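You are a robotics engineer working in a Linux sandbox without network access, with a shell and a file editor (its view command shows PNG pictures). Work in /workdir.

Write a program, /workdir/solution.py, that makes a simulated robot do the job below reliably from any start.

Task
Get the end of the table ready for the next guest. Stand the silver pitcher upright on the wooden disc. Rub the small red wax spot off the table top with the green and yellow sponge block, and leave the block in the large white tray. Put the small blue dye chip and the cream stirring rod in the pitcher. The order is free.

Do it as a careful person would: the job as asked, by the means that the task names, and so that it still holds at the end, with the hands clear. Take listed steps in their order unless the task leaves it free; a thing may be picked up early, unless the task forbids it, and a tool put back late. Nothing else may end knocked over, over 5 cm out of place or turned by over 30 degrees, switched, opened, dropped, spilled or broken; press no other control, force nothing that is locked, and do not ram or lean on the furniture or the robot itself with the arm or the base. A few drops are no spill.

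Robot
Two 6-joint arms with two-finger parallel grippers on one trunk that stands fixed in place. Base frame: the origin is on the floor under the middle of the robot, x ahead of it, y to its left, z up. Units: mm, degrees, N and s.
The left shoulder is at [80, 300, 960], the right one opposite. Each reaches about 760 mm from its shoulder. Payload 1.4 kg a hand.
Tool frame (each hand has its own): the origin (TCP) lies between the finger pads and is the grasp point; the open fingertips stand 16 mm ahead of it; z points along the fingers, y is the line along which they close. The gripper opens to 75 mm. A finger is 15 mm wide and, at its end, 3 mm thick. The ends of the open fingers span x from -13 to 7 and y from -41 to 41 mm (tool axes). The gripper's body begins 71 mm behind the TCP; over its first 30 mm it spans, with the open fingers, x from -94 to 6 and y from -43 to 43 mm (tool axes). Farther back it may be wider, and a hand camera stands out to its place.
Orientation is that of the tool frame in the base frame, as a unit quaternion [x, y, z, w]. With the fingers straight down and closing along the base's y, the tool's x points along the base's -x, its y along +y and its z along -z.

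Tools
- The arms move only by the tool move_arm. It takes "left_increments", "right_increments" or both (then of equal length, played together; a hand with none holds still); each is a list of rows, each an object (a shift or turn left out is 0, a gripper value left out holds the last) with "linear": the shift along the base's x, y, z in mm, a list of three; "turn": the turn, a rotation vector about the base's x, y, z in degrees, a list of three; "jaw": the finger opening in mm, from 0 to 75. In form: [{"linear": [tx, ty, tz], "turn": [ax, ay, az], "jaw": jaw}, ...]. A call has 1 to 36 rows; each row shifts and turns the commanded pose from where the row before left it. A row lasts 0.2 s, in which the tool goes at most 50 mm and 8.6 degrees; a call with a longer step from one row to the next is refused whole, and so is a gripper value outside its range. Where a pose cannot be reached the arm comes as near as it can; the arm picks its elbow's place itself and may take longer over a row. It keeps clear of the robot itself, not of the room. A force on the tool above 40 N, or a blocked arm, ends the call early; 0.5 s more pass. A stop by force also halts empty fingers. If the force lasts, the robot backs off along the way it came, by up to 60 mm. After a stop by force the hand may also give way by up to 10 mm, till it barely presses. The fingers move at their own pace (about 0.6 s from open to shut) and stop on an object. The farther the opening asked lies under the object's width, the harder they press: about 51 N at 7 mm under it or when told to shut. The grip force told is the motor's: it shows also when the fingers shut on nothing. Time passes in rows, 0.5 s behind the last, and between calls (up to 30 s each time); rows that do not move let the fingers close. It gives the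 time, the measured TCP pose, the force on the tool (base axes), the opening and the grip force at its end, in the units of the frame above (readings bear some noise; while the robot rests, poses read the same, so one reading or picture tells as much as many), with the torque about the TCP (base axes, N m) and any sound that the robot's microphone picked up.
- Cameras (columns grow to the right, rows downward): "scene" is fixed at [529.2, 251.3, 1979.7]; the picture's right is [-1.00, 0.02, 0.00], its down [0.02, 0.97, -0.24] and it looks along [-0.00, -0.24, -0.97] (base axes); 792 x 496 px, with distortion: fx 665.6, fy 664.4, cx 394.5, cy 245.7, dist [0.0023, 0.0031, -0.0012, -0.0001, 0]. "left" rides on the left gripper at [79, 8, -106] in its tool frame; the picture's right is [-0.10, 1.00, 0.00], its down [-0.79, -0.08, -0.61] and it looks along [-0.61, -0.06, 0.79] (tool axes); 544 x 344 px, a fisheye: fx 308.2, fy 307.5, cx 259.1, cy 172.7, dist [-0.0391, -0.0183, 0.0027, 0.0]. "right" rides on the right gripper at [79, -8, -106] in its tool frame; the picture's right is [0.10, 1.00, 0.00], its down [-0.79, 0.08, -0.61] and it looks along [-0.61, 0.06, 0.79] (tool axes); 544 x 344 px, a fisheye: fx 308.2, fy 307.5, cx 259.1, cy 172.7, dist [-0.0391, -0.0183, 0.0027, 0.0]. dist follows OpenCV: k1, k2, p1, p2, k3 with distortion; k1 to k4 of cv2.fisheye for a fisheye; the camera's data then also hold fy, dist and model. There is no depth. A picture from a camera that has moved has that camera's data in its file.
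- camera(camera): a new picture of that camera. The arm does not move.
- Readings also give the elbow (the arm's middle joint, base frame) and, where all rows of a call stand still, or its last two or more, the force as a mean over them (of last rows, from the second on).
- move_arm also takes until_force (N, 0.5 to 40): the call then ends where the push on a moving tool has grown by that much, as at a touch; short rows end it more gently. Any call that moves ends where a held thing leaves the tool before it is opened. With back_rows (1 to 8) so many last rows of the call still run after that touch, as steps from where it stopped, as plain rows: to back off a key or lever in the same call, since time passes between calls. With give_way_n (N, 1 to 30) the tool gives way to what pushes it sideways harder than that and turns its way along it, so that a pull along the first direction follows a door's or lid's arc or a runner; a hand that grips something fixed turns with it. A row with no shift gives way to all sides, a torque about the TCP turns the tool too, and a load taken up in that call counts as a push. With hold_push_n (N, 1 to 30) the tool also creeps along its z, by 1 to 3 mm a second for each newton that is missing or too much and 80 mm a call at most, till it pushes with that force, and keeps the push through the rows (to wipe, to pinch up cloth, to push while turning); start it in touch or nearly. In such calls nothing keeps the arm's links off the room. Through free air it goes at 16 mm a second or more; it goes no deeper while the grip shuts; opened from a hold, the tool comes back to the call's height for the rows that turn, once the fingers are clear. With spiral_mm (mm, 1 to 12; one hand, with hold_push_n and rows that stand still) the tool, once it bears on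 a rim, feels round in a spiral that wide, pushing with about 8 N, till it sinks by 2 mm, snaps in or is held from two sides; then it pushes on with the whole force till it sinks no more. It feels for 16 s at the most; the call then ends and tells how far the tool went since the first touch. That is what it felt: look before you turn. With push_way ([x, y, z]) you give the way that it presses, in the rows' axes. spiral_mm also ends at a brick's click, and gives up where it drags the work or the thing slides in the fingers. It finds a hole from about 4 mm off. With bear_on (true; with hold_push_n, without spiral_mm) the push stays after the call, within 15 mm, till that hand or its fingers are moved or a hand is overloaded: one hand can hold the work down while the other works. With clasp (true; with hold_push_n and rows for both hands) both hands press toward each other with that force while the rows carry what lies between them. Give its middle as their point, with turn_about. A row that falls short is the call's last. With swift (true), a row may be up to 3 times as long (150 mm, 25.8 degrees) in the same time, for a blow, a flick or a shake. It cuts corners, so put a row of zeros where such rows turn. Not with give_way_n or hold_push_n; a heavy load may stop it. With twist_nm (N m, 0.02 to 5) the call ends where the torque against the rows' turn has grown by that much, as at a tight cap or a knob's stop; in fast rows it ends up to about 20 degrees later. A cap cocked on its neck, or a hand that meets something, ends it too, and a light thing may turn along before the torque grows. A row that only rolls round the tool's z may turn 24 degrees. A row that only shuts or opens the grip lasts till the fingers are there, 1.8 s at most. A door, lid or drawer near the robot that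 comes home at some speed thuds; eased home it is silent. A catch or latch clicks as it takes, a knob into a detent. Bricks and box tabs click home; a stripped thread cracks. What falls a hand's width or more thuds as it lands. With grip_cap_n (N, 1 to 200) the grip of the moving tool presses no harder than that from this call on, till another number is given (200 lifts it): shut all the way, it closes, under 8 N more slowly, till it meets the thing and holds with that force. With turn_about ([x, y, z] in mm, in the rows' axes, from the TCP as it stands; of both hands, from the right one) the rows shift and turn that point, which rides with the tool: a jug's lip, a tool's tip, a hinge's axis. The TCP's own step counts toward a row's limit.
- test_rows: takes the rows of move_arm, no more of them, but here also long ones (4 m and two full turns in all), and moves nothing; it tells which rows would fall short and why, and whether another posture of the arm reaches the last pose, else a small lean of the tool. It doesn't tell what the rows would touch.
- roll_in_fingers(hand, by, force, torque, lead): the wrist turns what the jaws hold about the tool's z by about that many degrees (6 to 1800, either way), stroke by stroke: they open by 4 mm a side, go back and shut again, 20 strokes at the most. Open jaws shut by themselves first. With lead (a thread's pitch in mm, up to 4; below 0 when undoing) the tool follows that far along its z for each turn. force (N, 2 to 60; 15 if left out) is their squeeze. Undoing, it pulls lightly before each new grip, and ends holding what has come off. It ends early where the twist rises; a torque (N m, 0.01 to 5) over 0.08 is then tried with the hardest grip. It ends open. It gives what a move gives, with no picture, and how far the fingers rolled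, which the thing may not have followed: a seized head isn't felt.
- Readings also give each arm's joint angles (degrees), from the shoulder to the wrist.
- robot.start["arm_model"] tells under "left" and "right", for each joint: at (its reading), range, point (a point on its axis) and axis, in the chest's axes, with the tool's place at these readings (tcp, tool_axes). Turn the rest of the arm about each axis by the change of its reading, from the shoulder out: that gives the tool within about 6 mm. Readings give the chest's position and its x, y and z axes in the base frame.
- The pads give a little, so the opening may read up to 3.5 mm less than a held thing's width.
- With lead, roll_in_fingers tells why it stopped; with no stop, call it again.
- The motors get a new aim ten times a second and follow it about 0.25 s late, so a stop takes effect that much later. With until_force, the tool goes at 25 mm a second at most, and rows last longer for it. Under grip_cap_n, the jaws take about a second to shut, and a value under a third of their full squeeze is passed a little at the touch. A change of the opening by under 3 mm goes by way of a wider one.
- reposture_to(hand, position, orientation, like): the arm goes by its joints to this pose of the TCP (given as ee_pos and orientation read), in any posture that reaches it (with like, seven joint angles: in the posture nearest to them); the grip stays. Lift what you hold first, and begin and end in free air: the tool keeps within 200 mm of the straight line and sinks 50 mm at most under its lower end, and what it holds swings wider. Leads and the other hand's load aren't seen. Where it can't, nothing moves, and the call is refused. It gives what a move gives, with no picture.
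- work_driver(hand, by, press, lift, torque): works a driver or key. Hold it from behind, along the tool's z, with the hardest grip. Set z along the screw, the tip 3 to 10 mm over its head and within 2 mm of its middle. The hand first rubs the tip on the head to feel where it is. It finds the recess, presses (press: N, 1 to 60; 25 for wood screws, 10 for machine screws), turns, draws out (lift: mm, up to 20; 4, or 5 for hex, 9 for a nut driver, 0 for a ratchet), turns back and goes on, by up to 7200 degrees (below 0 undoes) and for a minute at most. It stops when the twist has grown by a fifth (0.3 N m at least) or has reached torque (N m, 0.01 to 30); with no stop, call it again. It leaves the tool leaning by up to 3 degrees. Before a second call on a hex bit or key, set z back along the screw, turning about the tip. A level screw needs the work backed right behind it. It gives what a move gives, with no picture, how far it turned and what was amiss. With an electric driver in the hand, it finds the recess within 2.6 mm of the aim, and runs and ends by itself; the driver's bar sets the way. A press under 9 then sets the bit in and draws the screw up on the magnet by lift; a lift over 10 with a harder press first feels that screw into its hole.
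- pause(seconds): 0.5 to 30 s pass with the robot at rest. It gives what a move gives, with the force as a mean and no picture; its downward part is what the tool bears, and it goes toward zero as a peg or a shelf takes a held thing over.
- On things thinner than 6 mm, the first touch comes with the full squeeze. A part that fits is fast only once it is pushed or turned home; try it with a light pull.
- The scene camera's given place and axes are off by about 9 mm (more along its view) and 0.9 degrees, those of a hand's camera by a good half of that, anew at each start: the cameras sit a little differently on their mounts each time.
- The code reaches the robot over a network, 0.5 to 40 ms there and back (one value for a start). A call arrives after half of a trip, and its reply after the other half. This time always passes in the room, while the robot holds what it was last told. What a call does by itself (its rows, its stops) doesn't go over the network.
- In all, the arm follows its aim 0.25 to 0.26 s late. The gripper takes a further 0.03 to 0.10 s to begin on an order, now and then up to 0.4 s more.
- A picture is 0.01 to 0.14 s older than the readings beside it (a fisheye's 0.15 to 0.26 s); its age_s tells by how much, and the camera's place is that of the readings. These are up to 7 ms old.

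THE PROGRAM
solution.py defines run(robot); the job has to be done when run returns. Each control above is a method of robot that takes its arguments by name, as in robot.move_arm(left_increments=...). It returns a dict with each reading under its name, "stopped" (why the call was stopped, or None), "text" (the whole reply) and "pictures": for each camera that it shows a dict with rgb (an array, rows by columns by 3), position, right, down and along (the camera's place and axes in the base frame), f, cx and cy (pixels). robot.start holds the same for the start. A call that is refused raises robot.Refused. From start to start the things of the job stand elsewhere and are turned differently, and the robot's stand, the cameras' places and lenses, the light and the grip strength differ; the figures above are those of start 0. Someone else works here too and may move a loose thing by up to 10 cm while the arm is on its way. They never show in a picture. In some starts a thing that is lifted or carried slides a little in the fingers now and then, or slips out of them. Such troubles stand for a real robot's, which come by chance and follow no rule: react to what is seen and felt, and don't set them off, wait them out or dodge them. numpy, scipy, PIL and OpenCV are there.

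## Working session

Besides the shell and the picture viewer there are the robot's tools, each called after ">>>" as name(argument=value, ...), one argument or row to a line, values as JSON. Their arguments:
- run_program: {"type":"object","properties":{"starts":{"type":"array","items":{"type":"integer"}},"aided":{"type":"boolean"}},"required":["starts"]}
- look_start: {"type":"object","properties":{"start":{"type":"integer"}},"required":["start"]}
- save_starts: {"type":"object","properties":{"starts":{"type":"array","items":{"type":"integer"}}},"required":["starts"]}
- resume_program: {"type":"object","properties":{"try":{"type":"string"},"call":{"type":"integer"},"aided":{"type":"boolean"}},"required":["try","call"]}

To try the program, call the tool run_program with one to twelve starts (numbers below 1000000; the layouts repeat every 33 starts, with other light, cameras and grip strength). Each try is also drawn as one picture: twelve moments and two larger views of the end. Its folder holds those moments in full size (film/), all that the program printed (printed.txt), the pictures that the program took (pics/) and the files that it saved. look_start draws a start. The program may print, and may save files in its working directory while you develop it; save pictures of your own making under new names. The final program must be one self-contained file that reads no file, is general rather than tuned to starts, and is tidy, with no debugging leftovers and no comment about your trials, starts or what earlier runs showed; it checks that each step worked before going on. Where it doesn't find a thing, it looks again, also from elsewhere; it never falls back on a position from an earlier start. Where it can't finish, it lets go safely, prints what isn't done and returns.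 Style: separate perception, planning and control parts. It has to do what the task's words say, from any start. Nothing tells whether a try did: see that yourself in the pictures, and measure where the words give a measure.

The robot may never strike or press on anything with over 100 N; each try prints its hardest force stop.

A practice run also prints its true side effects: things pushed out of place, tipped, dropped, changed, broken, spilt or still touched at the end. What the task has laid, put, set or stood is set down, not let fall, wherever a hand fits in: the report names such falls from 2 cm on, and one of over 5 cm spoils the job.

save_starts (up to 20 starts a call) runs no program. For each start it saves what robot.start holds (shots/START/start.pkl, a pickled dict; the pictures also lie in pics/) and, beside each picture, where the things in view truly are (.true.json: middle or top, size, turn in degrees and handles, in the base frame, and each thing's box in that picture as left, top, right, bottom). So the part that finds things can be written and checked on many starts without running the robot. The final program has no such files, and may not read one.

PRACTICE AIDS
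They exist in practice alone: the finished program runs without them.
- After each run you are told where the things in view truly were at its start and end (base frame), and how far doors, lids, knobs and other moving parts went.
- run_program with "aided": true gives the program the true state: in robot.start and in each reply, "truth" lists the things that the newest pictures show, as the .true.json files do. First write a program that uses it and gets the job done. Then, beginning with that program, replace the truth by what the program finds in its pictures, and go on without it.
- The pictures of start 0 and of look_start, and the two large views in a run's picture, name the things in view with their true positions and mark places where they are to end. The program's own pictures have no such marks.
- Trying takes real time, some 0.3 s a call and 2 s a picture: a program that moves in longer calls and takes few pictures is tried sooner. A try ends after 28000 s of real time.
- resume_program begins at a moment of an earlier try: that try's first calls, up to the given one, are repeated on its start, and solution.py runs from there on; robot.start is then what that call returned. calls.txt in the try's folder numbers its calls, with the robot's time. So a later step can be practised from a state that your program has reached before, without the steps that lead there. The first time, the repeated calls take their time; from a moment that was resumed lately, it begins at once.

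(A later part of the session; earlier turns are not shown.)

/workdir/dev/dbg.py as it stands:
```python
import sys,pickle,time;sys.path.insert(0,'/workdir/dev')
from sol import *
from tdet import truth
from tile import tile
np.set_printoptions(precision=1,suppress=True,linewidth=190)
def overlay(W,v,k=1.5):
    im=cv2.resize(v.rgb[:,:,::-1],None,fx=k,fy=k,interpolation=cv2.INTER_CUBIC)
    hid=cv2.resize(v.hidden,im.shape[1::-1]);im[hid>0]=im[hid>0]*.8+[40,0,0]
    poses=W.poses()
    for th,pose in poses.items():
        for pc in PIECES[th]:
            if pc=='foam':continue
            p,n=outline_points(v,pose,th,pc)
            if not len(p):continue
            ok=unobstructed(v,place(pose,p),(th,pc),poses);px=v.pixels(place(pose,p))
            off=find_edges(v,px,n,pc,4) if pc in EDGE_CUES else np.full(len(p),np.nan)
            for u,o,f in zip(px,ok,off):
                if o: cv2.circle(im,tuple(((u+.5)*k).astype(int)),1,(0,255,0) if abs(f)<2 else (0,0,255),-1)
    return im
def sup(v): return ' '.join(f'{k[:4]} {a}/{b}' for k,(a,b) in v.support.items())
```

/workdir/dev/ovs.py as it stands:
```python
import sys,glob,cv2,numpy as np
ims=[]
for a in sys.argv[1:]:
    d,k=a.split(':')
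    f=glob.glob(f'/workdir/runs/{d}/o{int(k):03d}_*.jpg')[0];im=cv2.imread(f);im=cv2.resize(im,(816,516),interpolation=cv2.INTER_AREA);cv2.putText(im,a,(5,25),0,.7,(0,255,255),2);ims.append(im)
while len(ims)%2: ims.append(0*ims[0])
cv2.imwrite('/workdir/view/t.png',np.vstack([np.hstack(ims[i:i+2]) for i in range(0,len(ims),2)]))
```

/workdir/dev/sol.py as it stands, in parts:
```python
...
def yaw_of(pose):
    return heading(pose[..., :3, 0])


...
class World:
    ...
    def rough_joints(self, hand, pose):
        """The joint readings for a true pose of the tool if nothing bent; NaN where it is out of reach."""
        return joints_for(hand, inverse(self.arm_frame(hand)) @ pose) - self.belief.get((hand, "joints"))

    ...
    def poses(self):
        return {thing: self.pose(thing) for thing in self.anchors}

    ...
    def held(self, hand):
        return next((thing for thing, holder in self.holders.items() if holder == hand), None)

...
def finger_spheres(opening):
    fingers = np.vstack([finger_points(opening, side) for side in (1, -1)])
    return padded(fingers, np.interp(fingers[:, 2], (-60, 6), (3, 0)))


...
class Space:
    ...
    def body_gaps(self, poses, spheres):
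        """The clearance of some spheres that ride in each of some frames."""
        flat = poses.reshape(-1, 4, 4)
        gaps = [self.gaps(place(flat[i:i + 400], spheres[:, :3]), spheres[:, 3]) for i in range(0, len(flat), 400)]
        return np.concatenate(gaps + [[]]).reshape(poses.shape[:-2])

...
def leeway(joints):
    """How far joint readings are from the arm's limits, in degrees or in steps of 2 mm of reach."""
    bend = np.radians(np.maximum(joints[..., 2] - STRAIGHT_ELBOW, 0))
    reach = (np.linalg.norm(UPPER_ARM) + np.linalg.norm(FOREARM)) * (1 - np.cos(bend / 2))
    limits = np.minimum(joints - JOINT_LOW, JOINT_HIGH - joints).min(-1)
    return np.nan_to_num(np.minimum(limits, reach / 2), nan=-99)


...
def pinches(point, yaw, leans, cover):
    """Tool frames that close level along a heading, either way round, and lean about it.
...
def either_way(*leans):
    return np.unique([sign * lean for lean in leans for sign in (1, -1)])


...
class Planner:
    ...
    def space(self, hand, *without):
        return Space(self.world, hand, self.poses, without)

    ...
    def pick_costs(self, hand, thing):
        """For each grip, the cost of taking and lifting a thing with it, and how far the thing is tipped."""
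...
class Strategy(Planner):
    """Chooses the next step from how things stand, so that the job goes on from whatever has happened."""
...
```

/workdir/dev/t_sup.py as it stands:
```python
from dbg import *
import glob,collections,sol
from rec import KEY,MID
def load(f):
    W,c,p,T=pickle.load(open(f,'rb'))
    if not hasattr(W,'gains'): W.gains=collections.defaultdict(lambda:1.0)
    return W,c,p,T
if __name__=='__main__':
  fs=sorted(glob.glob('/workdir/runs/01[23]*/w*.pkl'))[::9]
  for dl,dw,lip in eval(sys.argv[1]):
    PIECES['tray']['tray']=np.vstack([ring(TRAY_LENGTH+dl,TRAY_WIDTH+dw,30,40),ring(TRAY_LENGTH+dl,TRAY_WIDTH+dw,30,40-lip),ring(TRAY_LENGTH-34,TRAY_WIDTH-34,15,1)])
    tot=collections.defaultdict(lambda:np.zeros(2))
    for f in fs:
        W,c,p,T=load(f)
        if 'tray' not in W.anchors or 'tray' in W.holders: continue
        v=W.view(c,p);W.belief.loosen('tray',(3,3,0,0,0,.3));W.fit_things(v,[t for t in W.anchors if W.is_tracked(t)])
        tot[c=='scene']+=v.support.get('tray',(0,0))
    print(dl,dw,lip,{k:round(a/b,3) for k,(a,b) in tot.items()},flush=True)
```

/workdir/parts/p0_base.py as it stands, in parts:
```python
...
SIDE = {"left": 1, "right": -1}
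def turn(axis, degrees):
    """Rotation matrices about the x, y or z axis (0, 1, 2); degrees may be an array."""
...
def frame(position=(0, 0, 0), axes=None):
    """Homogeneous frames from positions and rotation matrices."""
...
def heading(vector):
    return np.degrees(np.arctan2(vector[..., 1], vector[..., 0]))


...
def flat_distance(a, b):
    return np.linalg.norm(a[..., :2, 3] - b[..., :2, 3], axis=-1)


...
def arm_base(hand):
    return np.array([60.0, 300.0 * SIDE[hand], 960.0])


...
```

>>> run_program(
  starts=[3084,4109,5133,6166,8190,9220,12297,13216,14242,15250,16279,17318],
  aided=true,
)

```text
start 3084: the program ran to its end; ended at 553 s after 265 calls; force stops 0; side effects: none; picture: runs/019_start3084/film.png
truly, at the start (base frame, mm): pouring pitcher middle [828.0, -248.0, 960.0], turned -66.0 degrees; large wooden lid middle [696.0, 64.0, 907.0], turned 31.0 degrees; sponge middle [391.0, -237.0, 916.0]; work tray middle [707.0, -233.0, 920.0], turned -76.0 degrees; dye chip middle [470.0, 68.0, 906.0], turned 18.0 degrees; stirring rod middle [347.0, 157.0, 907.0], turned 180.0 degrees; extra long wick middle [579.0, -213.0, 968.0], turned -76.0 degrees; votive jar middle [579.0, -213.0, 929.0], turned -76.0 degrees
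truly, at the end (base frame, mm): pouring pitcher middle [679.0, 84.0, 970.0], turned 133.0 degrees; large wooden lid middle [696.0, 64.0, 907.0], turned 31.0 degrees; sponge middle [652.0, -287.0, 920.0]; work tray middle [702.0, -232.0, 920.0], turned -76.0 degrees; dye chip middle [674.0, 45.0, 924.0], turned -97.0 degrees; stirring rod middle [705.0, 61.0, 985.0], turned -69.0 degrees; extra long wick middle [573.0, -213.0, 968.0], turned -76.0 degrees; votive jar middle [573.0, -213.0, 929.0], turned -76.0 degrees
STEP #14 t33 sponge>wax>table 0.3 r/10
STEP #45 t99 tray>table 0.1 r/23
STEP #66 t149 sponge>tray 0.3 r/10
STEP #92 t200 pitcher>table 0.3 r/48+10
STEP #122 t275 tray>table 0.2 r/27
STEP #139 t312 chip>pitcher 0.2 l/22
STEP #166 t370 rod>pitcher 0.4 l/24
STEP #196 t431 pitcher>disc 0.0 r/62H
   NOTICED disc (['disc'], False) look 70 pit(-8,-4,-6)tilt 1/1 dis(-25,-11,-1) tra(-10,-1,1) rod(-4,-4,-6) spo(-9,0,-0) jar(-7,0,0)
   NOTICED disc (['disc'], False) look 72 pit(-7,-3,-1)tilt 1/1 dis(-7,-3,-1) tra(-10,-1,1) rod(-5,-3,-1) spo(-9,0,-0) jar(-7,0,0)
   NOTICED disc ([], True) look 76 pit(-7,-2,0)tilt 1/1 dis(0,-0,-1) tra(-10,-1,1) rod(-4,-3,0) spo(-9,0,-0) jar(-7,0,0)
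   RECOVER #222 the disc does not show in its place
STEP #235 t499 pitcher>disc 0.0 l/55H
The job is done. t=553 cpu 148

start 4109: the program ran to its end; ended at 412 s after 195 calls; force stops 0; side effects: none; picture: runs/019_start4109/film.png
truly, at the start (base frame, mm): pouring pitcher middle [791.0, 14.0, 960.0], turned 3.0 degrees; large wooden lid middle [582.0, 212.0, 907.0], turned 10.0 degrees; sponge middle [371.0, -182.0, 916.0]; work tray middle [735.0, -94.0, 920.0], turned -7.0 degrees; dye chip middle [468.0, 173.0, 906.0], turned 31.0 degrees; stirring rod middle [347.0, 257.0, 907.0], turned 180.0 degrees; votive jar middle [672.0, -207.0, 929.0], turned -7.0 degrees; extra long wick middle [672.0, -207.0, 968.0], turned -7.0 degrees
truly, at the end (base frame, mm): pouring pitcher middle [611.0, 215.0, 970.0], turned 6.0 degrees; large wooden lid middle [582.0, 212.0, 907.0], turned 10.0 degrees; sponge middle [687.0, -111.0, 920.0]; work tray middle [728.0, -100.0, 920.0], turned -6.0 degrees; dye chip middle [598.0, 204.0, 924.0], turned 34.0 degrees; stirring rod middle [586.0, 205.0, 984.0], turned -45.0 degrees
STEP #14 t33 sponge>wax>table 0.3 r/10
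STEP #45 t100 tray>table 0.3 r/37
STEP #67 t155 sponge>tray 1.5 r/38
STEP #92 t205 pitcher>disc 1.8 l/60+10
STEP #120 t259 tray>table 0.2 r/27
STEP #137 t297 chip>pitcher 0.5 l/30
STEP #165 t355 rod>pitcher 0.4 l/12
The job is done. t=412 cpu 103

start 5133: the program ran to its end; ended at 509 s after 241 calls; force stops 0; side effects: none; picture: runs/019_start5133/film.png
truly, at the start (base frame, mm): pouring pitcher middle [740.0, -478.0, 960.0], turned -109.0 degrees; large wooden lid middle [795.0, -71.0, 907.0], turned 26.0 degrees; sponge middle [356.0, -177.0, 916.0]; work tray middle [661.0, -385.0, 920.0], turned -119.0 degrees; dye chip middle [525.0, -14.0, 906.0], turned 3.0 degrees; stirring rod middle [640.0, 149.0, 907.0], turned 135.0 degrees; votive jar middle [580.0, -283.0, 929.0], turned -119.0 degrees; extra long wick middle [580.0, -283.0, 968.0], turned -119.0 degrees
truly, at the end (base frame, mm): pouring pitcher middle [763.0, -79.0, 970.0], turned -166.0 degrees; large wooden lid middle [795.0, -71.0, 907.0], turned 26.0 degrees; sponge middle [598.0, -397.0, 920.0]; work tray middle [651.0, -386.0, 920.0], turned -119.0 degrees; dye chip middle [796.0, -69.0, 924.0], turned -7.0 degrees; stirring rod middle [801.0, -71.0, 985.0], turned 8.0 degrees; extra long wick middle [570.0, -284.0, 968.0], turned -119.0 degrees; votive jar middle [570.0, -284.0, 929.0], turned -119.0 degrees
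STEP #14 t33 sponge>wax>tray 1.0 r/30
STEP #52 t115 tray>table 0.2 r/23
STEP #70 t156 pitcher>table 1.1 r/60
STEP #102 t224 tray>table 0.1 r/23
STEP #118 t259 pitcher>table 0.0 r/48
STEP #145 t316 chip>pitcher 0.4 r/30
STEP #176 t382 rod>pitcher 3.6 l/38
STEP #210 t451 pitcher>disc 0.1 r/68H
The job is done. t=509 cpu 140

start 6166: the program ran to its end; ended at 433 s after 203 calls; force stops 0; side effects: none; picture: runs/019_start6166/film.png
truly, at the start (base frame, mm): pouring pitcher middle [799.0, -314.0, 960.0], turned -93.0 degrees; large wooden lid middle [662.0, 71.0, 907.0], turned 130.0 degrees; sponge middle [378.0, -314.0, 916.0]; work tray middle [697.0, -247.0, 920.0], turned -103.0 degrees; dye chip middle [497.0, 123.0, 906.0], turned 50.0 degrees; stirring rod middle [347.0, 157.0, 907.0], turned 180.0 degrees
truly, at the end (base frame, mm): pouring pitcher middle [645.0, 68.0, 970.0], turned -167.0 degrees; large wooden lid middle [662.0, 71.0, 907.0], turned 130.0 degrees; sponge middle [618.0, -276.0, 920.0]; work tray middle [687.0, -252.0, 920.0], turned -103.0 degrees; dye chip middle [687.0, 44.0, 927.0], turned -127.0 degrees; stirring rod middle [676.0, 84.0, 984.0], turned 140.0 degrees; extra long wick middle [581.0, -177.0, 968.0], turned -103.0 degrees; votive jar middle [581.0, -177.0, 929.0], turned -103.0 degrees
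STEP #14 t32 sponge>wax>tray 1.1 r/30
STEP #52 t108 tray>table 0.1 r/23
STEP #70 t152 pitcher>table 0.3 r/48+10
STEP #100 t220 tray>table 0.1 r/23
STEP #116 t256 chip>pitcher 0.2 l/22
STEP #145 t318 rod>pitcher 0.4 l/24
STEP #172 t377 pitcher>disc 0.0 r/62H
The job is done. t=433 cpu 114

start 8190: the program ran to its end; ended at 433 s after 211 calls; force stops 0; side effects: none; picture: runs/019_start8190/film.png
truly, at the start (base frame, mm): pouring pitcher middle [645.0, -309.0, 960.0], turned 55.0 degrees; large wooden lid middle [752.0, -73.0, 907.0], turned -33.0 degrees; sponge middle [325.0, -204.0, 916.0]; work tray middle [695.0, -419.0, 920.0], turned 45.0 degrees; dye chip middle [604.0, -64.0, 906.0], turned 160.0 degrees; stirring rod middle [640.0, 149.0, 907.0], turned 135.0 degrees
truly, at the end (base frame, mm): pouring pitcher middle [724.0, -82.0, 970.0], turned -166.0 degrees; large wooden lid middle [752.0, -73.0, 907.0], turned -33.0 degrees; sponge middle [617.0, -367.0, 920.0]; work tray middle [695.0, -419.0, 920.0], turned 45.0 degrees; dye chip middle [753.0, -75.0, 924.0], turned 170.0 degrees; stirring rod middle [752.0, -83.0, 984.0], turned 5.0 degrees
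STEP #14 t32 sponge>wax>table 0.4 r/20
STEP #45 t99 pitcher>table 0.1 r/48
STEP #71 t155 sponge>tray 2.0 r/45
STEP #98 t209 pitcher>table 0.0 l/55H
   RECOVER #113 the left arm was stopped: stopped in row 11 (left hand): the held thing left the tool; the commanded pose is now the measured one
STEP #118 t252 chip>pitcher 0.6 r/36
STEP #149 t314 rod>pitcher 4.3 l/42
STEP #184 t386 pitcher>disc 0.0 r/62H
The job is done. t=433 cpu 113

start 9220: the program ran to its end; ended at 393 s after 180 calls; force stops 0; side effects: none; picture: runs/019_start9220/film.png
truly, at the start (base frame, mm): pouring pitcher middle [609.0, -470.0, 960.0], turned 149.0 degrees; large wooden lid middle [711.0, -63.0, 907.0], turned -164.0 degrees; sponge middle [371.0, -190.0, 916.0]; work tray middle [716.0, -412.0, 920.0], turned 139.0 degrees; dye chip middle [658.0, 74.0, 906.0], turned -88.0 degrees; stirring rod middle [640.0, 149.0, 907.0], turned 135.0 degrees
truly, at the end (base frame, mm): pouring pitcher middle [688.0, -81.0, 970.0], turned -143.0 degrees; large wooden lid middle [711.0, -63.0, 907.0], turned -164.0 degrees; sponge middle [623.0, -492.0, 920.0]; work tray middle [717.0, -414.0, 920.0], turned 140.0 degrees; dye chip middle [660.0, 19.0, 906.0], turned -95.0 degrees; stirring rod middle [713.0, -72.0, 984.0], turned 22.0 degrees
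STEP #14 t33 sponge>wax>table 0.4 r/20
STEP #50 t107 pitcher>table 0.0 r/62H
STEP #76 t168 chip>pitcher 1.3 l/50
   !! dye chip moved [658.  74. 906.] -> [660.  19. 906.] before look 26
   NOTICED chip (['chip'], False) look 27 pit(1,-0,-0) dis(-0,-1,-1) tra(-2,2,0) chi(1,0,-0) rod(0,-2,0) spo(1,1,-0)
   RECOVER #83 the chip has been moved
STEP #88 t198 rod>pitcher 2.5 l/38
STEP #122 t290 pitcher>disc 0.0 r/62H
STEP #152 t340 sponge>tray 1.2 r/38
Not done: the chip is not seen in the pitcher. t=393 cpu 134

start 12297: the program ran to its end; ended at 436 s after 195 calls; force stops 0; side effects: none; picture: runs/019_start12297/film.png
truly, at the start (base frame, mm): pouring pitcher middle [698.0, -118.0, 960.0], turned 111.0 degrees; large wooden lid middle [669.0, 99.0, 907.0], turned 91.0 degrees; sponge middle [501.0, -173.0, 916.0]; work tray middle [818.0, -138.0, 920.0], turned 101.0 degrees; dye chip middle [521.0, 114.0, 906.0], turned 73.0 degrees; stirring rod middle [447.0, 257.0, 907.0], turned 180.0 degrees
truly, at the end (base frame, mm): pouring pitcher middle [656.0, 123.0, 970.0], turned 120.0 degrees; large wooden lid middle [669.0, 99.0, 907.0], turned 91.0 degrees; sponge middle [693.0, -184.0, 920.0]; work tray middle [818.0, -138.0, 920.0], turned 101.0 degrees; dye chip middle [680.0, 69.0, 927.0], turned -118.0 degrees; stirring rod middle [662.0, 97.0, 984.0], turned -112.0 degrees
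STEP #14 t32 sponge>wax>table 2.4 r/30
STEP #47 t117 pitcher>table 1.9 r/60+10
STEP #72 t178 chip>pitcher 0.8 l/30
STEP #104 t241 rod>pitcher 0.5 l/27
STEP #136 t307 pitcher>disc 0.0 l/62H
STEP #167 t359 sponge>tray 2.3 r/45
The job is done. t=436 cpu 131

start 13216: the program ran to its end; ended at 354 s after 178 calls; force stops 0; side effects: none; picture: runs/019_start13216/film.png
truly, at the start (base frame, mm): pouring pitcher middle [627.0, -497.0, 960.0], turned -127.0 degrees; large wooden lid middle [677.0, -111.0, 907.0], turned 41.0 degrees; sponge middle [340.0, -194.0, 916.0]; work tray middle [581.0, -385.0, 920.0], turned -137.0 degrees; dye chip middle [637.0, 28.0, 906.0], turned 69.0 degrees; stirring rod middle [640.0, 149.0, 907.0], turned 135.0 degrees; extra long wick middle [536.0, -263.0, 968.0], turned -137.0 degrees; votive jar middle [536.0, -263.0, 929.0], turned -137.0 degrees
truly, at the end (base frame, mm): pouring pitcher middle [651.0, -99.0, 970.0], turned 161.0 degrees; large wooden lid middle [677.0, -111.0, 907.0], turned 41.0 degrees; sponge middle [525.0, -380.0, 920.0]; work tray middle [582.0, -384.0, 920.0], turned -137.0 degrees; stirring rod middle [678.0, -116.0, 985.0], turned -48.0 degrees; extra long wick middle [536.0, -263.0, 968.0], turned -137.0 degrees; votive jar middle [536.0, -263.0, 929.0], turned -137.0 degrees
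STEP #14 t32 sponge>wax>tray 0.4 r/20
STEP #50 t108 pitcher>table 0.4 r/48+10
STEP #80 t170 chip>pitcher 4.0 l/50
STEP #113 t234 rod>pitcher 0.8 l/38
STEP #148 t298 pitcher>disc 0.0 r/48H
The job is done. t=354 cpu 89

start 14242: the program ran to its end; ended at 536 s after 256 calls; force stops 0; side effects: none; picture: runs/019_start14242/film.png
truly, at the start (base frame, mm): pouring pitcher middle [666.0, -197.0, 960.0], turned 100.0 degrees; large wooden lid middle [687.0, 99.0, 907.0], turned 44.0 degrees; sponge middle [478.0, -291.0, 916.0]; work tray middle [780.0, -240.0, 920.0], turned 90.0 degrees; dye chip middle [622.0, -17.0, 906.0], turned 86.0 degrees; stirring rod middle [449.0, 153.0, 907.0], turned -178.0 degrees
truly, at the end (base frame, mm): pouring pitcher middle [660.0, 93.0, 970.0], turned -162.0 degrees; large wooden lid middle [687.0, 99.0, 907.0], turned 43.0 degrees; sponge middle [673.0, -282.0, 920.0]; work tray middle [780.0, -241.0, 920.0], turned 90.0 degrees; dye chip middle [692.0, 91.0, 924.0], turned -16.0 degrees; stirring rod middle [688.0, 90.0, 984.0], turned -140.0 degrees
STEP #14 t33 sponge>wax>table 0.4 r/20
STEP #46 t103 pitcher>table 0.4 r/48+10
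STEP #70 t156 sponge>tray 1.9 r/45
STEP #100 t215 pitcher>table 0.0 r/40
STEP #126 t280 chip>pitcher 1.5 r/45
STEP #158 t350 pitcher>disc 0.0 r/62H
STEP #189 t410 rod>pitcher 1.3 l/0
   RECOVER #211 the left arm was stopped: stopped in row 4 (left hand): the arm was blocked; the commanded pose is now the measured one
STEP #225 t474 rod>pitcher 1.6 l/0
The job is done. t=536 cpu 149

start 15250: the program ran to its end; ended at 428 s after 208 calls; force stops 0; side effects: none; picture: runs/019_start15250/film.png
truly, at the start (base frame, mm): pouring pitcher middle [770.0, -347.0, 960.0], turned -43.0 degrees; large wooden lid middle [781.0, 19.0, 907.0], turned -128.0 degrees; sponge middle [404.0, -230.0, 916.0]; work tray middle [653.0, -380.0, 920.0], turned -53.0 degrees; dye chip middle [671.0, 84.0, 906.0], turned -137.0 degrees; stirring rod middle [640.0, 149.0, 907.0], turned 135.0 degrees; votive jar middle [527.0, -412.0, 929.0], turned -53.0 degrees; extra long wick middle [527.0, -412.0, 968.0], turned -53.0 degrees
truly, at the end (base frame, mm): pouring pitcher middle [756.0, 29.0, 970.0], turned 161.0 degrees; large wooden lid middle [781.0, 19.0, 907.0], turned -128.0 degrees; sponge middle [612.0, -362.0, 920.0]; work tray middle [648.0, -385.0, 920.0], turned -53.0 degrees; dye chip middle [797.0, 41.0, 924.0], turned -101.0 degrees; stirring rod middle [790.0, 19.0, 984.0], turned 63.0 degrees; extra long wick middle [522.0, -417.0, 968.0], turned -53.0 degrees; votive jar middle [522.0, -417.0, 929.0], turned -53.0 degrees
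STEP #14 t34 sponge>wax>tray 2.1 r/45
STEP #53 t117 tray>table 0.3 r/27
STEP #69 t159 pitcher>table 0.3 r/48+10
STEP #94 t212 tray>table 0.2 r/27
STEP #111 t244 chip>pitcher 3.4 l/45+10
STEP #143 t309 rod>pitcher 1.5 l/38
STEP #179 t377 pitcher>disc 0.1 l/68H
The job is done. t=428 cpu 111

start 16279: the program ran to its end; ended at 407 s after 197 calls; force stops 0; side effects: none; picture: runs/019_start16279/film.png
truly, at the start (base frame, mm): pouring pitcher middle [666.0, -97.0, 960.0], turned 100.0 degrees; large wooden lid middle [649.0, 224.0, 907.0], turned -24.0 degrees; sponge middle [488.0, -206.0, 916.0]; work tray middle [780.0, -140.0, 920.0], turned 90.0 degrees; dye chip middle [473.0, 63.0, 906.0], turned -118.0 degrees; stirring rod middle [447.0, 257.0, 907.0], turned 180.0 degrees
truly, at the end (base frame, mm): pouring pitcher middle [625.0, 218.0, 970.0], turned -174.0 degrees; large wooden lid middle [649.0, 224.0, 907.0], turned -24.0 degrees; sponge middle [662.0, -181.0, 920.0]; work tray middle [780.0, -140.0, 920.0], turned 90.0 degrees; dye chip middle [648.0, 264.0, 927.0], turned 163.0 degrees; stirring rod middle [647.0, 214.0, 984.0], turned -78.0 degrees
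STEP #14 t33 sponge>wax>table 1.0 r/30
STEP #45 t101 pitcher>table 1.4 r/54+10
STEP #76 t170 sponge>tray 1.3 r/45
STEP #110 t229 chip>pitcher 0.8 l/22
STEP #136 t288 pitcher>disc 0.0 l/55H
STEP #166 t344 rod>pitcher 0.7 l/12
The job is done. t=407 cpu 105

start 17318: the program ran to its end; ended at 334 s after 164 calls; force stops 0; side effects: none; picture: runs/019_start17318/film.png
truly, at the start (base frame, mm): pouring pitcher middle [668.0, -232.0, 960.0], turned 115.0 degrees; large wooden lid middle [593.0, 28.0, 907.0], turned -22.0 degrees; sponge middle [458.0, -230.0, 916.0]; work tray middle [789.0, -244.0, 920.0], turned 105.0 degrees; dye chip middle [468.0, -35.0, 906.0], turned -116.0 degrees; stirring rod middle [397.0, 157.0, 907.0], turned 180.0 degrees
truly, at the end (base frame, mm): pouring pitcher middle [575.0, 31.0, 970.0], turned 166.0 degrees; large wooden lid middle [593.0, 28.0, 907.0], turned -22.0 degrees; sponge middle [661.0, -238.0, 920.0]; work tray middle [789.0, -245.0, 920.0], turned 105.0 degrees; dye chip middle [632.0, 6.0, 924.0], turned 143.0 degrees; stirring rod middle [599.0, 33.0, 984.0], turned 151.0 degrees
STEP #14 t33 sponge>wax>table 0.3 r/10
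STEP #46 t96 pitcher>disc 1.0 r/54+10
STEP #78 t168 sponge>tray 1.2 r/38
STEP #108 t222 chip>pitcher 2.5 l/30
STEP #136 t275 rod>pitcher 0.8 l/38
The job is done. t=334 cpu 92
```

```bash
cd /workdir/dev; cat > /tmp/q4.py <<'E'
import sys; sys.path.insert(0,'/workdir/dev')
from t_sup import *
from rec import d
for k in (28,29,38,39,40):
    W,c,p,T=load(f'/workdir/runs/019_start9220/w{k:03d}.pkl')
    if c!='scene' or any(W.held(h) for h in SIDE): continue
    S=Strategy(W);print(k,{n:(P[:2,3].round().tolist(),round(yaw_of(P))) for n,P in S.poses.items()})
    for wo in ([],['pitcher'],['rod'],['disc'],['pitcher','rod'],['pitcher','rod','disc']):
        S=Strategy(W,(),{n:P for n,P in W.poses().items() if n not in wo});print('  without',wo,[S.pick_costs(h,'chip')[0].min().round(1) for h in SIDE])
E
python3 /tmp/q4.py; grep -n "STEP\|scene" ../runs/019_start9220/full.txt | cut -c1-40 | sed -n 14,30p | tr '\n' ' '; python3 ovs.py 019_start9220:26 019_start9220:28 019_start9220:38 019_start13216:$(ls ../runs/019_start13216/o*scene.jpg | tail -1 | sed 's/.*o0*\([0-9]*\)_.*/\1/')
```

```text
28 {'table': ([444.0, 19.0], -45), 'tray': ([715.0, -412.0], 49), 'disc': ([711.0, -64.0], 1), 'rod': ([640.0, 147.0], 56), 'sponge': ([384.0, -135.0], 134), 'pitcher': ([478.0, -54.0], 163), 'jar': ([829.0, -354.0], 0), 'chip': ([661.0, 19.0], 86)}
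  without [] [np.float64(inf), np.float64(inf)]
  without ['pitcher'] [np.float64(inf), np.float64(inf)]
  without ['rod'] [np.float64(inf), np.float64(inf)]
  without ['disc'] [np.float64(inf), np.float64(inf)]
  without ['pitcher', 'rod'] [np.float64(inf), np.float64(inf)]
  without ['pitcher', 'rod', 'disc'] [np.float64(inf), np.float64(inf)]
39 {'table': ([443.0, 19.0], -45), 'tray': ([715.0, -412.0], 50), 'disc': ([710.0, -63.0], 1), 'sponge': ([383.0, -135.0], 134), 'pitcher': ([478.0, -54.0], 164), 'chip': ([661.0, 20.0], 87), 'jar': ([828.0, -354.0], 0), 'rod': ([480.0, -71.0], -106)}
  without [] [np.float64(inf), np.float64(inf)]
  without ['pitcher'] [np.float64(inf), np.float64(inf)]
  without ['rod'] [np.float64(inf), np.float64(inf)]
  without ['disc'] [np.float64(inf), np.float64(inf)]
  without ['pitcher', 'rod'] [np.float64(inf), np.float64(inf)]
  without ['pitcher', 'rod', 'disc'] [np.float64(inf), np.float64(inf)]
38:  25 #80 t183 scene tabl 78/78 tray 7 41:  27 #83 t186 scene tabl 75/75 tray 7 45:  28 #88 t198 scene tabl 85/85 tray 7 47:STEP #88 t198 rod>pitcher 2.5 l/38 49:  30 #92 t234 scene tabl 85/85 tray 7 51:  32 #95 t236 scene tabl 85/85 tray 7 57:  35 #109 t262 scene tabl 84/84 tray  61:  37 #112 t267 scene tabl 81/81 tray  64:  39 #122 t290 scene tabl 87/87 tray  66:STEP #122 t290 pitcher>disc 0.0 r/62H 68:  41 #126 t298 scene tabl 87/87 tray  70:  43 #129 t300 scene tabl 86/86 tray  76:  46 #141 t319 scene tabl 74/74 tray  80:  48 #144 t324 scene tabl 83/83 tray  82:  49 #152 t340 scene tabl 92/92 tray  84:STEP #152 t340 sponge>tray 1.2 r/38 86:  51 #156 t348 scene tabl 92/92 tray  
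```

View /workdir/view/t.png

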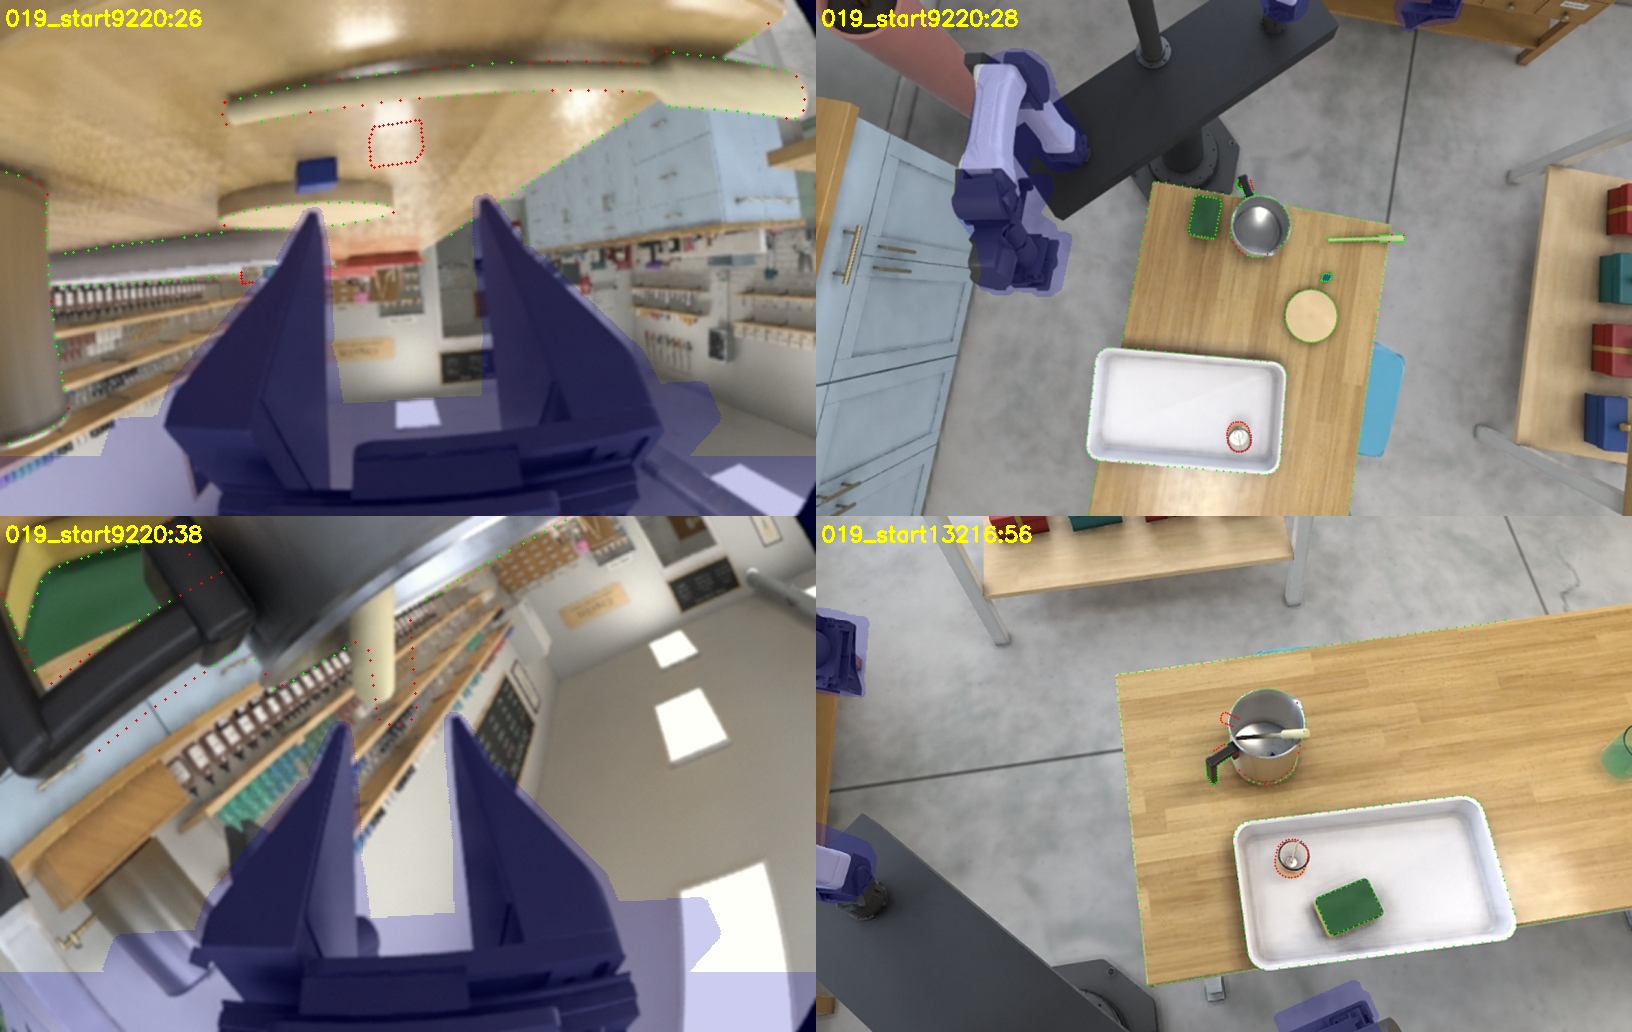

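```bash
cd /workdir/dev; sed -n '/^def dot/,/^def aimed_tool/p' ../parts/p0_base.py | sed -n '34,100p'; cat > /tmp/q5.py <<'E'
import sys; sys.path.insert(0,'/workdir/dev')
from t_sup import *
W,c,p,T=load(f'/workdir/runs/019_start9220/w039.pkl')
S=Strategy(W,(),{n:P for n,P in W.poses().items() if n in('table','chip')})
for h in SIDE:
  tw=heading(S.poses['chip'][:3,3]-arm_base(h));print(h,flat_distance(S.poses['chip'],frame(arm_base(h))))
  for lean in (45,50,55,60):
    for dist in (640,660,680):
        pt=arm_base(h)*[1,1,0]+dist*turn(2,tw)[:,0]+[0,0,901.5]
        g=pinches(pt,tw+90,either_way(lean),8);lw=leeway(W.rough_joints(h,g));i=np.argsort(-lw)[:2];sp=S.space(h)
        print('  ',lean,dist,lw[i],'body',sp.body_gaps(g[i],HAND_BODY),'fing',sp.body_gaps(g[i],finger_spheres(50)),W.rough_joints(h,g[i[0]]))
E
python3 /tmp/q5.py
```

```text
UPPER_ARM = np.array([0.0, 0.0, 264.0])
FOREARM = np.array([245.0, 0.0, 60.0])
WRIST_DROP = 74.0
WRIST_TO_TCP = np.array([44.0, 0.0, 166.3])
FINGERS_DOWN = np.diag([-1.0, 1.0, -1.0])
JOINT_LOW = np.array([-148.0, -88.0, 2.0, -88.0, 2.0, -118.0])
JOINT_HIGH = np.array([173.0, 118.0, 175.0, 88.0, 178.0, 118.0])
STRAIGHT_ELBOW = np.degrees(np.arctan2(FOREARM[2], FOREARM[0]))
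FULL_OPENING = 75.0
FINGERTIP = 16.0


def arm_base(hand):
    return np.array([60.0, 300.0 * SIDE[hand], 960.0])


def arm_chain(hand, joints):
    """The tool's frame, and a point on each joint's axis with the axis itself."""
    q, s = np.asarray(joints, float), SIDE[hand]
    axes = turn(2, -s * q[..., 0])
    pitch_axis = axes[..., 1]
    shoulder = arm_base(hand) + 20.0 * axes[..., 0]
    axes = axes @ turn(1, q[..., 1])
    elbow = shoulder + axes @ UPPER_ARM
    axes = axes @ turn(1, q[..., 2] - 90)
    knuckle = elbow + axes @ FOREARM
    axes = axes @ turn(1, q[..., 3] - 90)
    wrist = knuckle - WRIST_DROP * axes[..., 2]
    swing_axis = s * axes[..., 0]
    axes = axes @ turn(0, s * (q[..., 4] - 90)) @ turn(2, s * q[..., 5]) @ FINGERS_DOWN
    points = np.stack([arm_base(hand) + 0 * wrist, shoulder, elbow, knuckle, wrist, wrist], -2)
    spin = np.stack([-s * UP + 0 * wrist, pitch_axis, pitch_axis, pitch_axis, swing_axis, -s * axes[..., 2]], -2)
    return frame(wrist + axes @ WRIST_TO_TCP, axes), points, spin


def tool_pose(hand, joints):
    return arm_chain(hand, joints)[0]


def joints_for(hand, pose):
    """The elbow-up joint angles that put the tool at a pose; NaN where it is too far away."""
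    s, axes = SIDE[hand], pose[..., :3, :3]
    wrist = pose[..., :3, 3] - axes @ WRIST_TO_TCP - arm_base(hand)
    yaw = heading(wrist)
    m = turn(2, -yaw) @ axes @ FINGERS_DOWN
    pitch = np.arctan2(m[..., 0, 2], m[..., 2, 2])
    swing = np.degrees(np.arcsin(np.clip(-m[..., 1, 2], -1, 1)))
    roll = np.degrees(np.arctan2(m[..., 1, 0], m[..., 1, 1]))
    out = np.hypot(wrist[..., 0], wrist[..., 1]) - 20.0 + WRIST_DROP * np.sin(pitch)
    up = wrist[..., 2] + WRIST_DROP * np.cos(pitch)
    a, b = np.linalg.norm(UPPER_ARM), np.linalg.norm(FOREARM)
    cosine = (out ** 2 + up ** 2 - a * a - b * b) / (2 * a * b)
    bend = np.arccos(np.where(np.abs(cosine) <= 1, cosine, np.nan))
    shoulder = np.degrees(np.arctan2(out, up) - np.arctan2(b * np.sin(bend), a + b * np.cos(bend)))
    elbow = np.degrees(bend) + STRAIGHT_ELBOW
    return np.stack([-s * yaw, shoulder, elbow, np.degrees(pitch) - shoulder - elbow + 180,
                     90 + s * swing, s * roll], -1)


def aimed_tool(hand, position, pitch, roll=0.0, swing=0.0):
left 662.7515773348068
   45 640 [  9.5 -63.3] body [19.7  4.4] fing [ 1.7 -9.4] [25.6 57.1 44.9 33.7 90.9 -1.3]
   45 660 [  0.4 -63.3] body [19.7  4.4] fing [ 1.7 -9.4] [25.6 69.8 20.4 45.5 90.9 -1.3]
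   45 680 [-63.3 -99. ] body [ 4.4 19.7] fing [-9.4  1.7] [  25.7   68.3   35.7   31.7   91.  -181.3]
   50 640 [ 19.4 -63.2] body [7.6 1.7] fing [  1.7 -10.8] [25.7 51.4 58.4 20.9 91.  -1.3]
   50 660 [ 10.  -63.2] body [5.6 1.8] fing [  1.7 -10.8] [25.7 58.3 45.8 26.6 91.  -1.3]
   50 680 [  0.9 -99. ] body [5.6 1.8] fing [  1.7 -10.8] [25.6 69.9 23.3 37.5 91.  -1.3]
   55 640 [ 28.9 -63.2] body [-4.5 -1. ] fing [  1.7 -12.2] [25.7 47.7 68.5  9.5 91.  -1.2]
   55 660 [ 19.5 -63.2] body [-8.5 -1. ] fing [  1.7 -12.2] [25.7 53.3 58.5 13.9 91.  -1.3]
   55 680 [ 10.1 -63.2] body [-8.5 -1. ] fing [  1.7 -12.2] [25.7 60.1 45.9 19.8 91.  -1.3]
   60 640 [ 37.8 -63.2] body [-16.7  -3.7] fing [  1.7 -13.5] [25.7 45.4 76.6 -1.2 91.1 -1.2]
   60 660 [ 28.3 -63.2] body [-16.7  -3.7] fing [  1.7 -13.5] [25.7 50.2 67.9  2.6 91.1 -1.2]
   60 680 [ 18.8 -63.2] body [-22.5  -3.7] fing [  1.7 -13.5] [25.7 55.8 57.7  7.2 91.1 -1.2]
right 680.351978872527
   45 640 [  7.  -65.9] body [19.7  4.4] fing [ 1.7 -9.4] [27.6 59.6 40.6 37.5 88.7 -4. ]
   45 660 [-65.9 -99. ] body [ 4.4 19.7] fing [-9.4  1.7] [  27.6   61.8   48.5   27.3   88.7 -183.9]
   45 680 [-65.9 -99. ] body [ 4.4 19.7] fing [-9.4  1.7] [  27.6   72.1   28.4   37.1   88.7 -183.9]
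   50 640 [ 17.1 -65.9] body [5.6 1.7] fing [  1.7 -10.8] [27.6 53.1 55.7 23.8 88.7 -3.9]
   50 660 [  7.6 -65.9] body [5.6 1.7] fing [  1.7 -10.8] [27.6 60.7 41.7 30.3 88.7 -3.9]
   50 680 [-99. -99.] body [5.7 1.8] fing [  1.7 -10.8] [27.6  nan  nan  nan 88.7 -3.9]
   55 640 [ 26.8 -65.9] body [-8.5 -1. ] fing [  1.7 -12.2] [27.6 49.1 66.4 12.1 88.7 -3.9]
   55 660 [ 17.2 -65.9] body [-8.4 -1. ] fing [  1.7 -12.2] [27.6 54.9 55.8 16.9 88.7 -3.9]
   55 680 [  7.6 -99. ] body [-8.4 -1. ] fing [  1.7 -12.2] [27.6 62.4 41.7 23.5 88.7 -3.9]
   60 640 [ 35.8 -65.9] body [-22.5  -3.7] fing [  1.7 -13.5] [27.6 46.6 74.8  1.2 88.7 -3.9]
   60 660 [ 26.2 -65.9] body [-22.5  -3.7] fing [  1.7 -13.5] [27.6 51.6 65.8  5.3 88.7 -3.9]
   60 680 [ 16.5 -65.9] body [-22.5  -3.7] fing [  1.7 -13.5] [27.6 57.4 54.9 10.3 88.7 -3.9]
```

```bash
cd /workdir/dev; cat lg.py; python3 lg.py 019_start14242 203 214 | cut -c1-220;  python3 lg.py 013_start11272 116 119 | cut -c1-220
```

```text
from dbg import *
L=pickle.load(open(f'/workdir/runs/{sys.argv[1]}/log.pkl','rb'))
for e in L:
    if int(sys.argv[2])<=e['n']<=int(sys.argv[3]):
        r=e['rep'];h=e['h'];print(e['n'],h[0],'t%.1f'%r['clock'],'rows',e['rows'],e['first'].get('jaw',''),'pos',np.array(r[h+'_ee_pos']),'aim',e['aim'][:3,3],'F',r[h+'_force'],'op',r[h+'_opening'],r[h+'_finger_force'],'lean %.1f'%(180-tilt_of(frame(axes=Rotation.from_quat(r[h+'_orientation']).as_matrix()))),r['stopped'] or '')
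203 l t435.8 rows 21  pos [ 589.4  200.8 1153.6] aim [428.2 213.5 959.8] F [-5.3, 0.1, -2.1] op 15.1 38.5 lean 57.7 
206 l t442.1 rows 17  pos [ 698.5  211.4 1221.3] aim [ 592.8  200.7 1153.8] F [-7.3, 0.4, -3.5] op 15.1 38.2 lean 94.4 
209 l t445.2 rows 4  pos [ 700.7  214.1 1202.2] aim [ 701.8  211.5 1218.1] F [6.3, -0.5, 2.3] op 15.1 38.7 lean 92.5 
210 l t446.7 rows 5  pos [ 698.8  215.3 1208.5] aim [ 695.1  216.9 1218.5] F [4.9, -0.5, -0.5] op 15.1 38.7 lean 93.5 
211 l t448.6 rows 4  pos [ 695.7  214.2 1218.4] aim [ 694.6  218.3 1222.5] F [-1.2, -0.5, -0.7] op 15.1 38.5 lean 94.4 stopped in row 4 (left hand): the arm was blocked; the commanded pose is now the measured one
212 l t450.1 rows 5  pos [ 691.1  214.7 1245.7] aim [ 695.7  214.2 1218.4] F [-6.8, -0.1, -3.4] op 15.1 38.5 lean 96.2 
213 l t457.3 rows 31  pos [466.5 157.6 961.1] aim [ 694.8  214.5 1237.8] F [-1.0, -0.5, -0.1] op 15.1 38.7 lean 7.5 
116 l t271.0 rows 4  pos [ 375.8 -209.2 1012.6] aim [ 377.2 -208.1 1004.2] F [-0.9, 0.8, 1.4] op 46.1 0.2 lean 70.4 
117 l t272.7 rows 5  pos [ 375.6 -209.8 1013.6] aim [ 376.9 -208.5 1011.9] F [-0.5, -2.3, 1.0] op 19.6 59.6 lean 70.6 
118 l t275.4 rows 8  pos [ 371.1 -202.8 1031.6] aim [ 375.9 -209.9 1084.4] F [-0.4, 0.1, -0.7] op 19.6 60.3 lean 70.6 stopped in row 8 (left hand): the arm was blocked; the commanded pose is now the measured one
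119 l t277.4 rows 5  pos [ 367.3 -196.7 1021.9] aim [ 376.9 -207.9 1095.1] F [-0.2, -0.2, -1.4] op 19.6 59.9 lean 67.0 stopped in row 5 (left hand): the arm was blocked; the commanded pose is now the measured one
```

```bash
cd /workdir && ls && wc -l parts/* && cp -r parts parts_v4 && cat solution.py && ls runs | tail -15
```

```text
dev
parts
parts_v1
parts_v2
parts_v3
pics
runs
shots
solution.py
start0
view
   276 parts/p0_base.py
   368 parts/p1_see.py
   252 parts/p2_fit.py
   416 parts/p3_world.py
   196 parts/p4_space.py
   698 parts/p5_plan.py
   149 parts/p6_arms.py
   354 parts/p7_job.py
  2709 total
import sys
sys.path.insert(0,'/workdir/dev')
from rec import run
013_start7192
013_start8190
013_start9220
019_start12297
019_start13216
019_start14242
019_start15250
019_start16279
019_start17318
019_start3084
019_start4109
019_start5133
019_start6166
019_start8190
019_start9220
```

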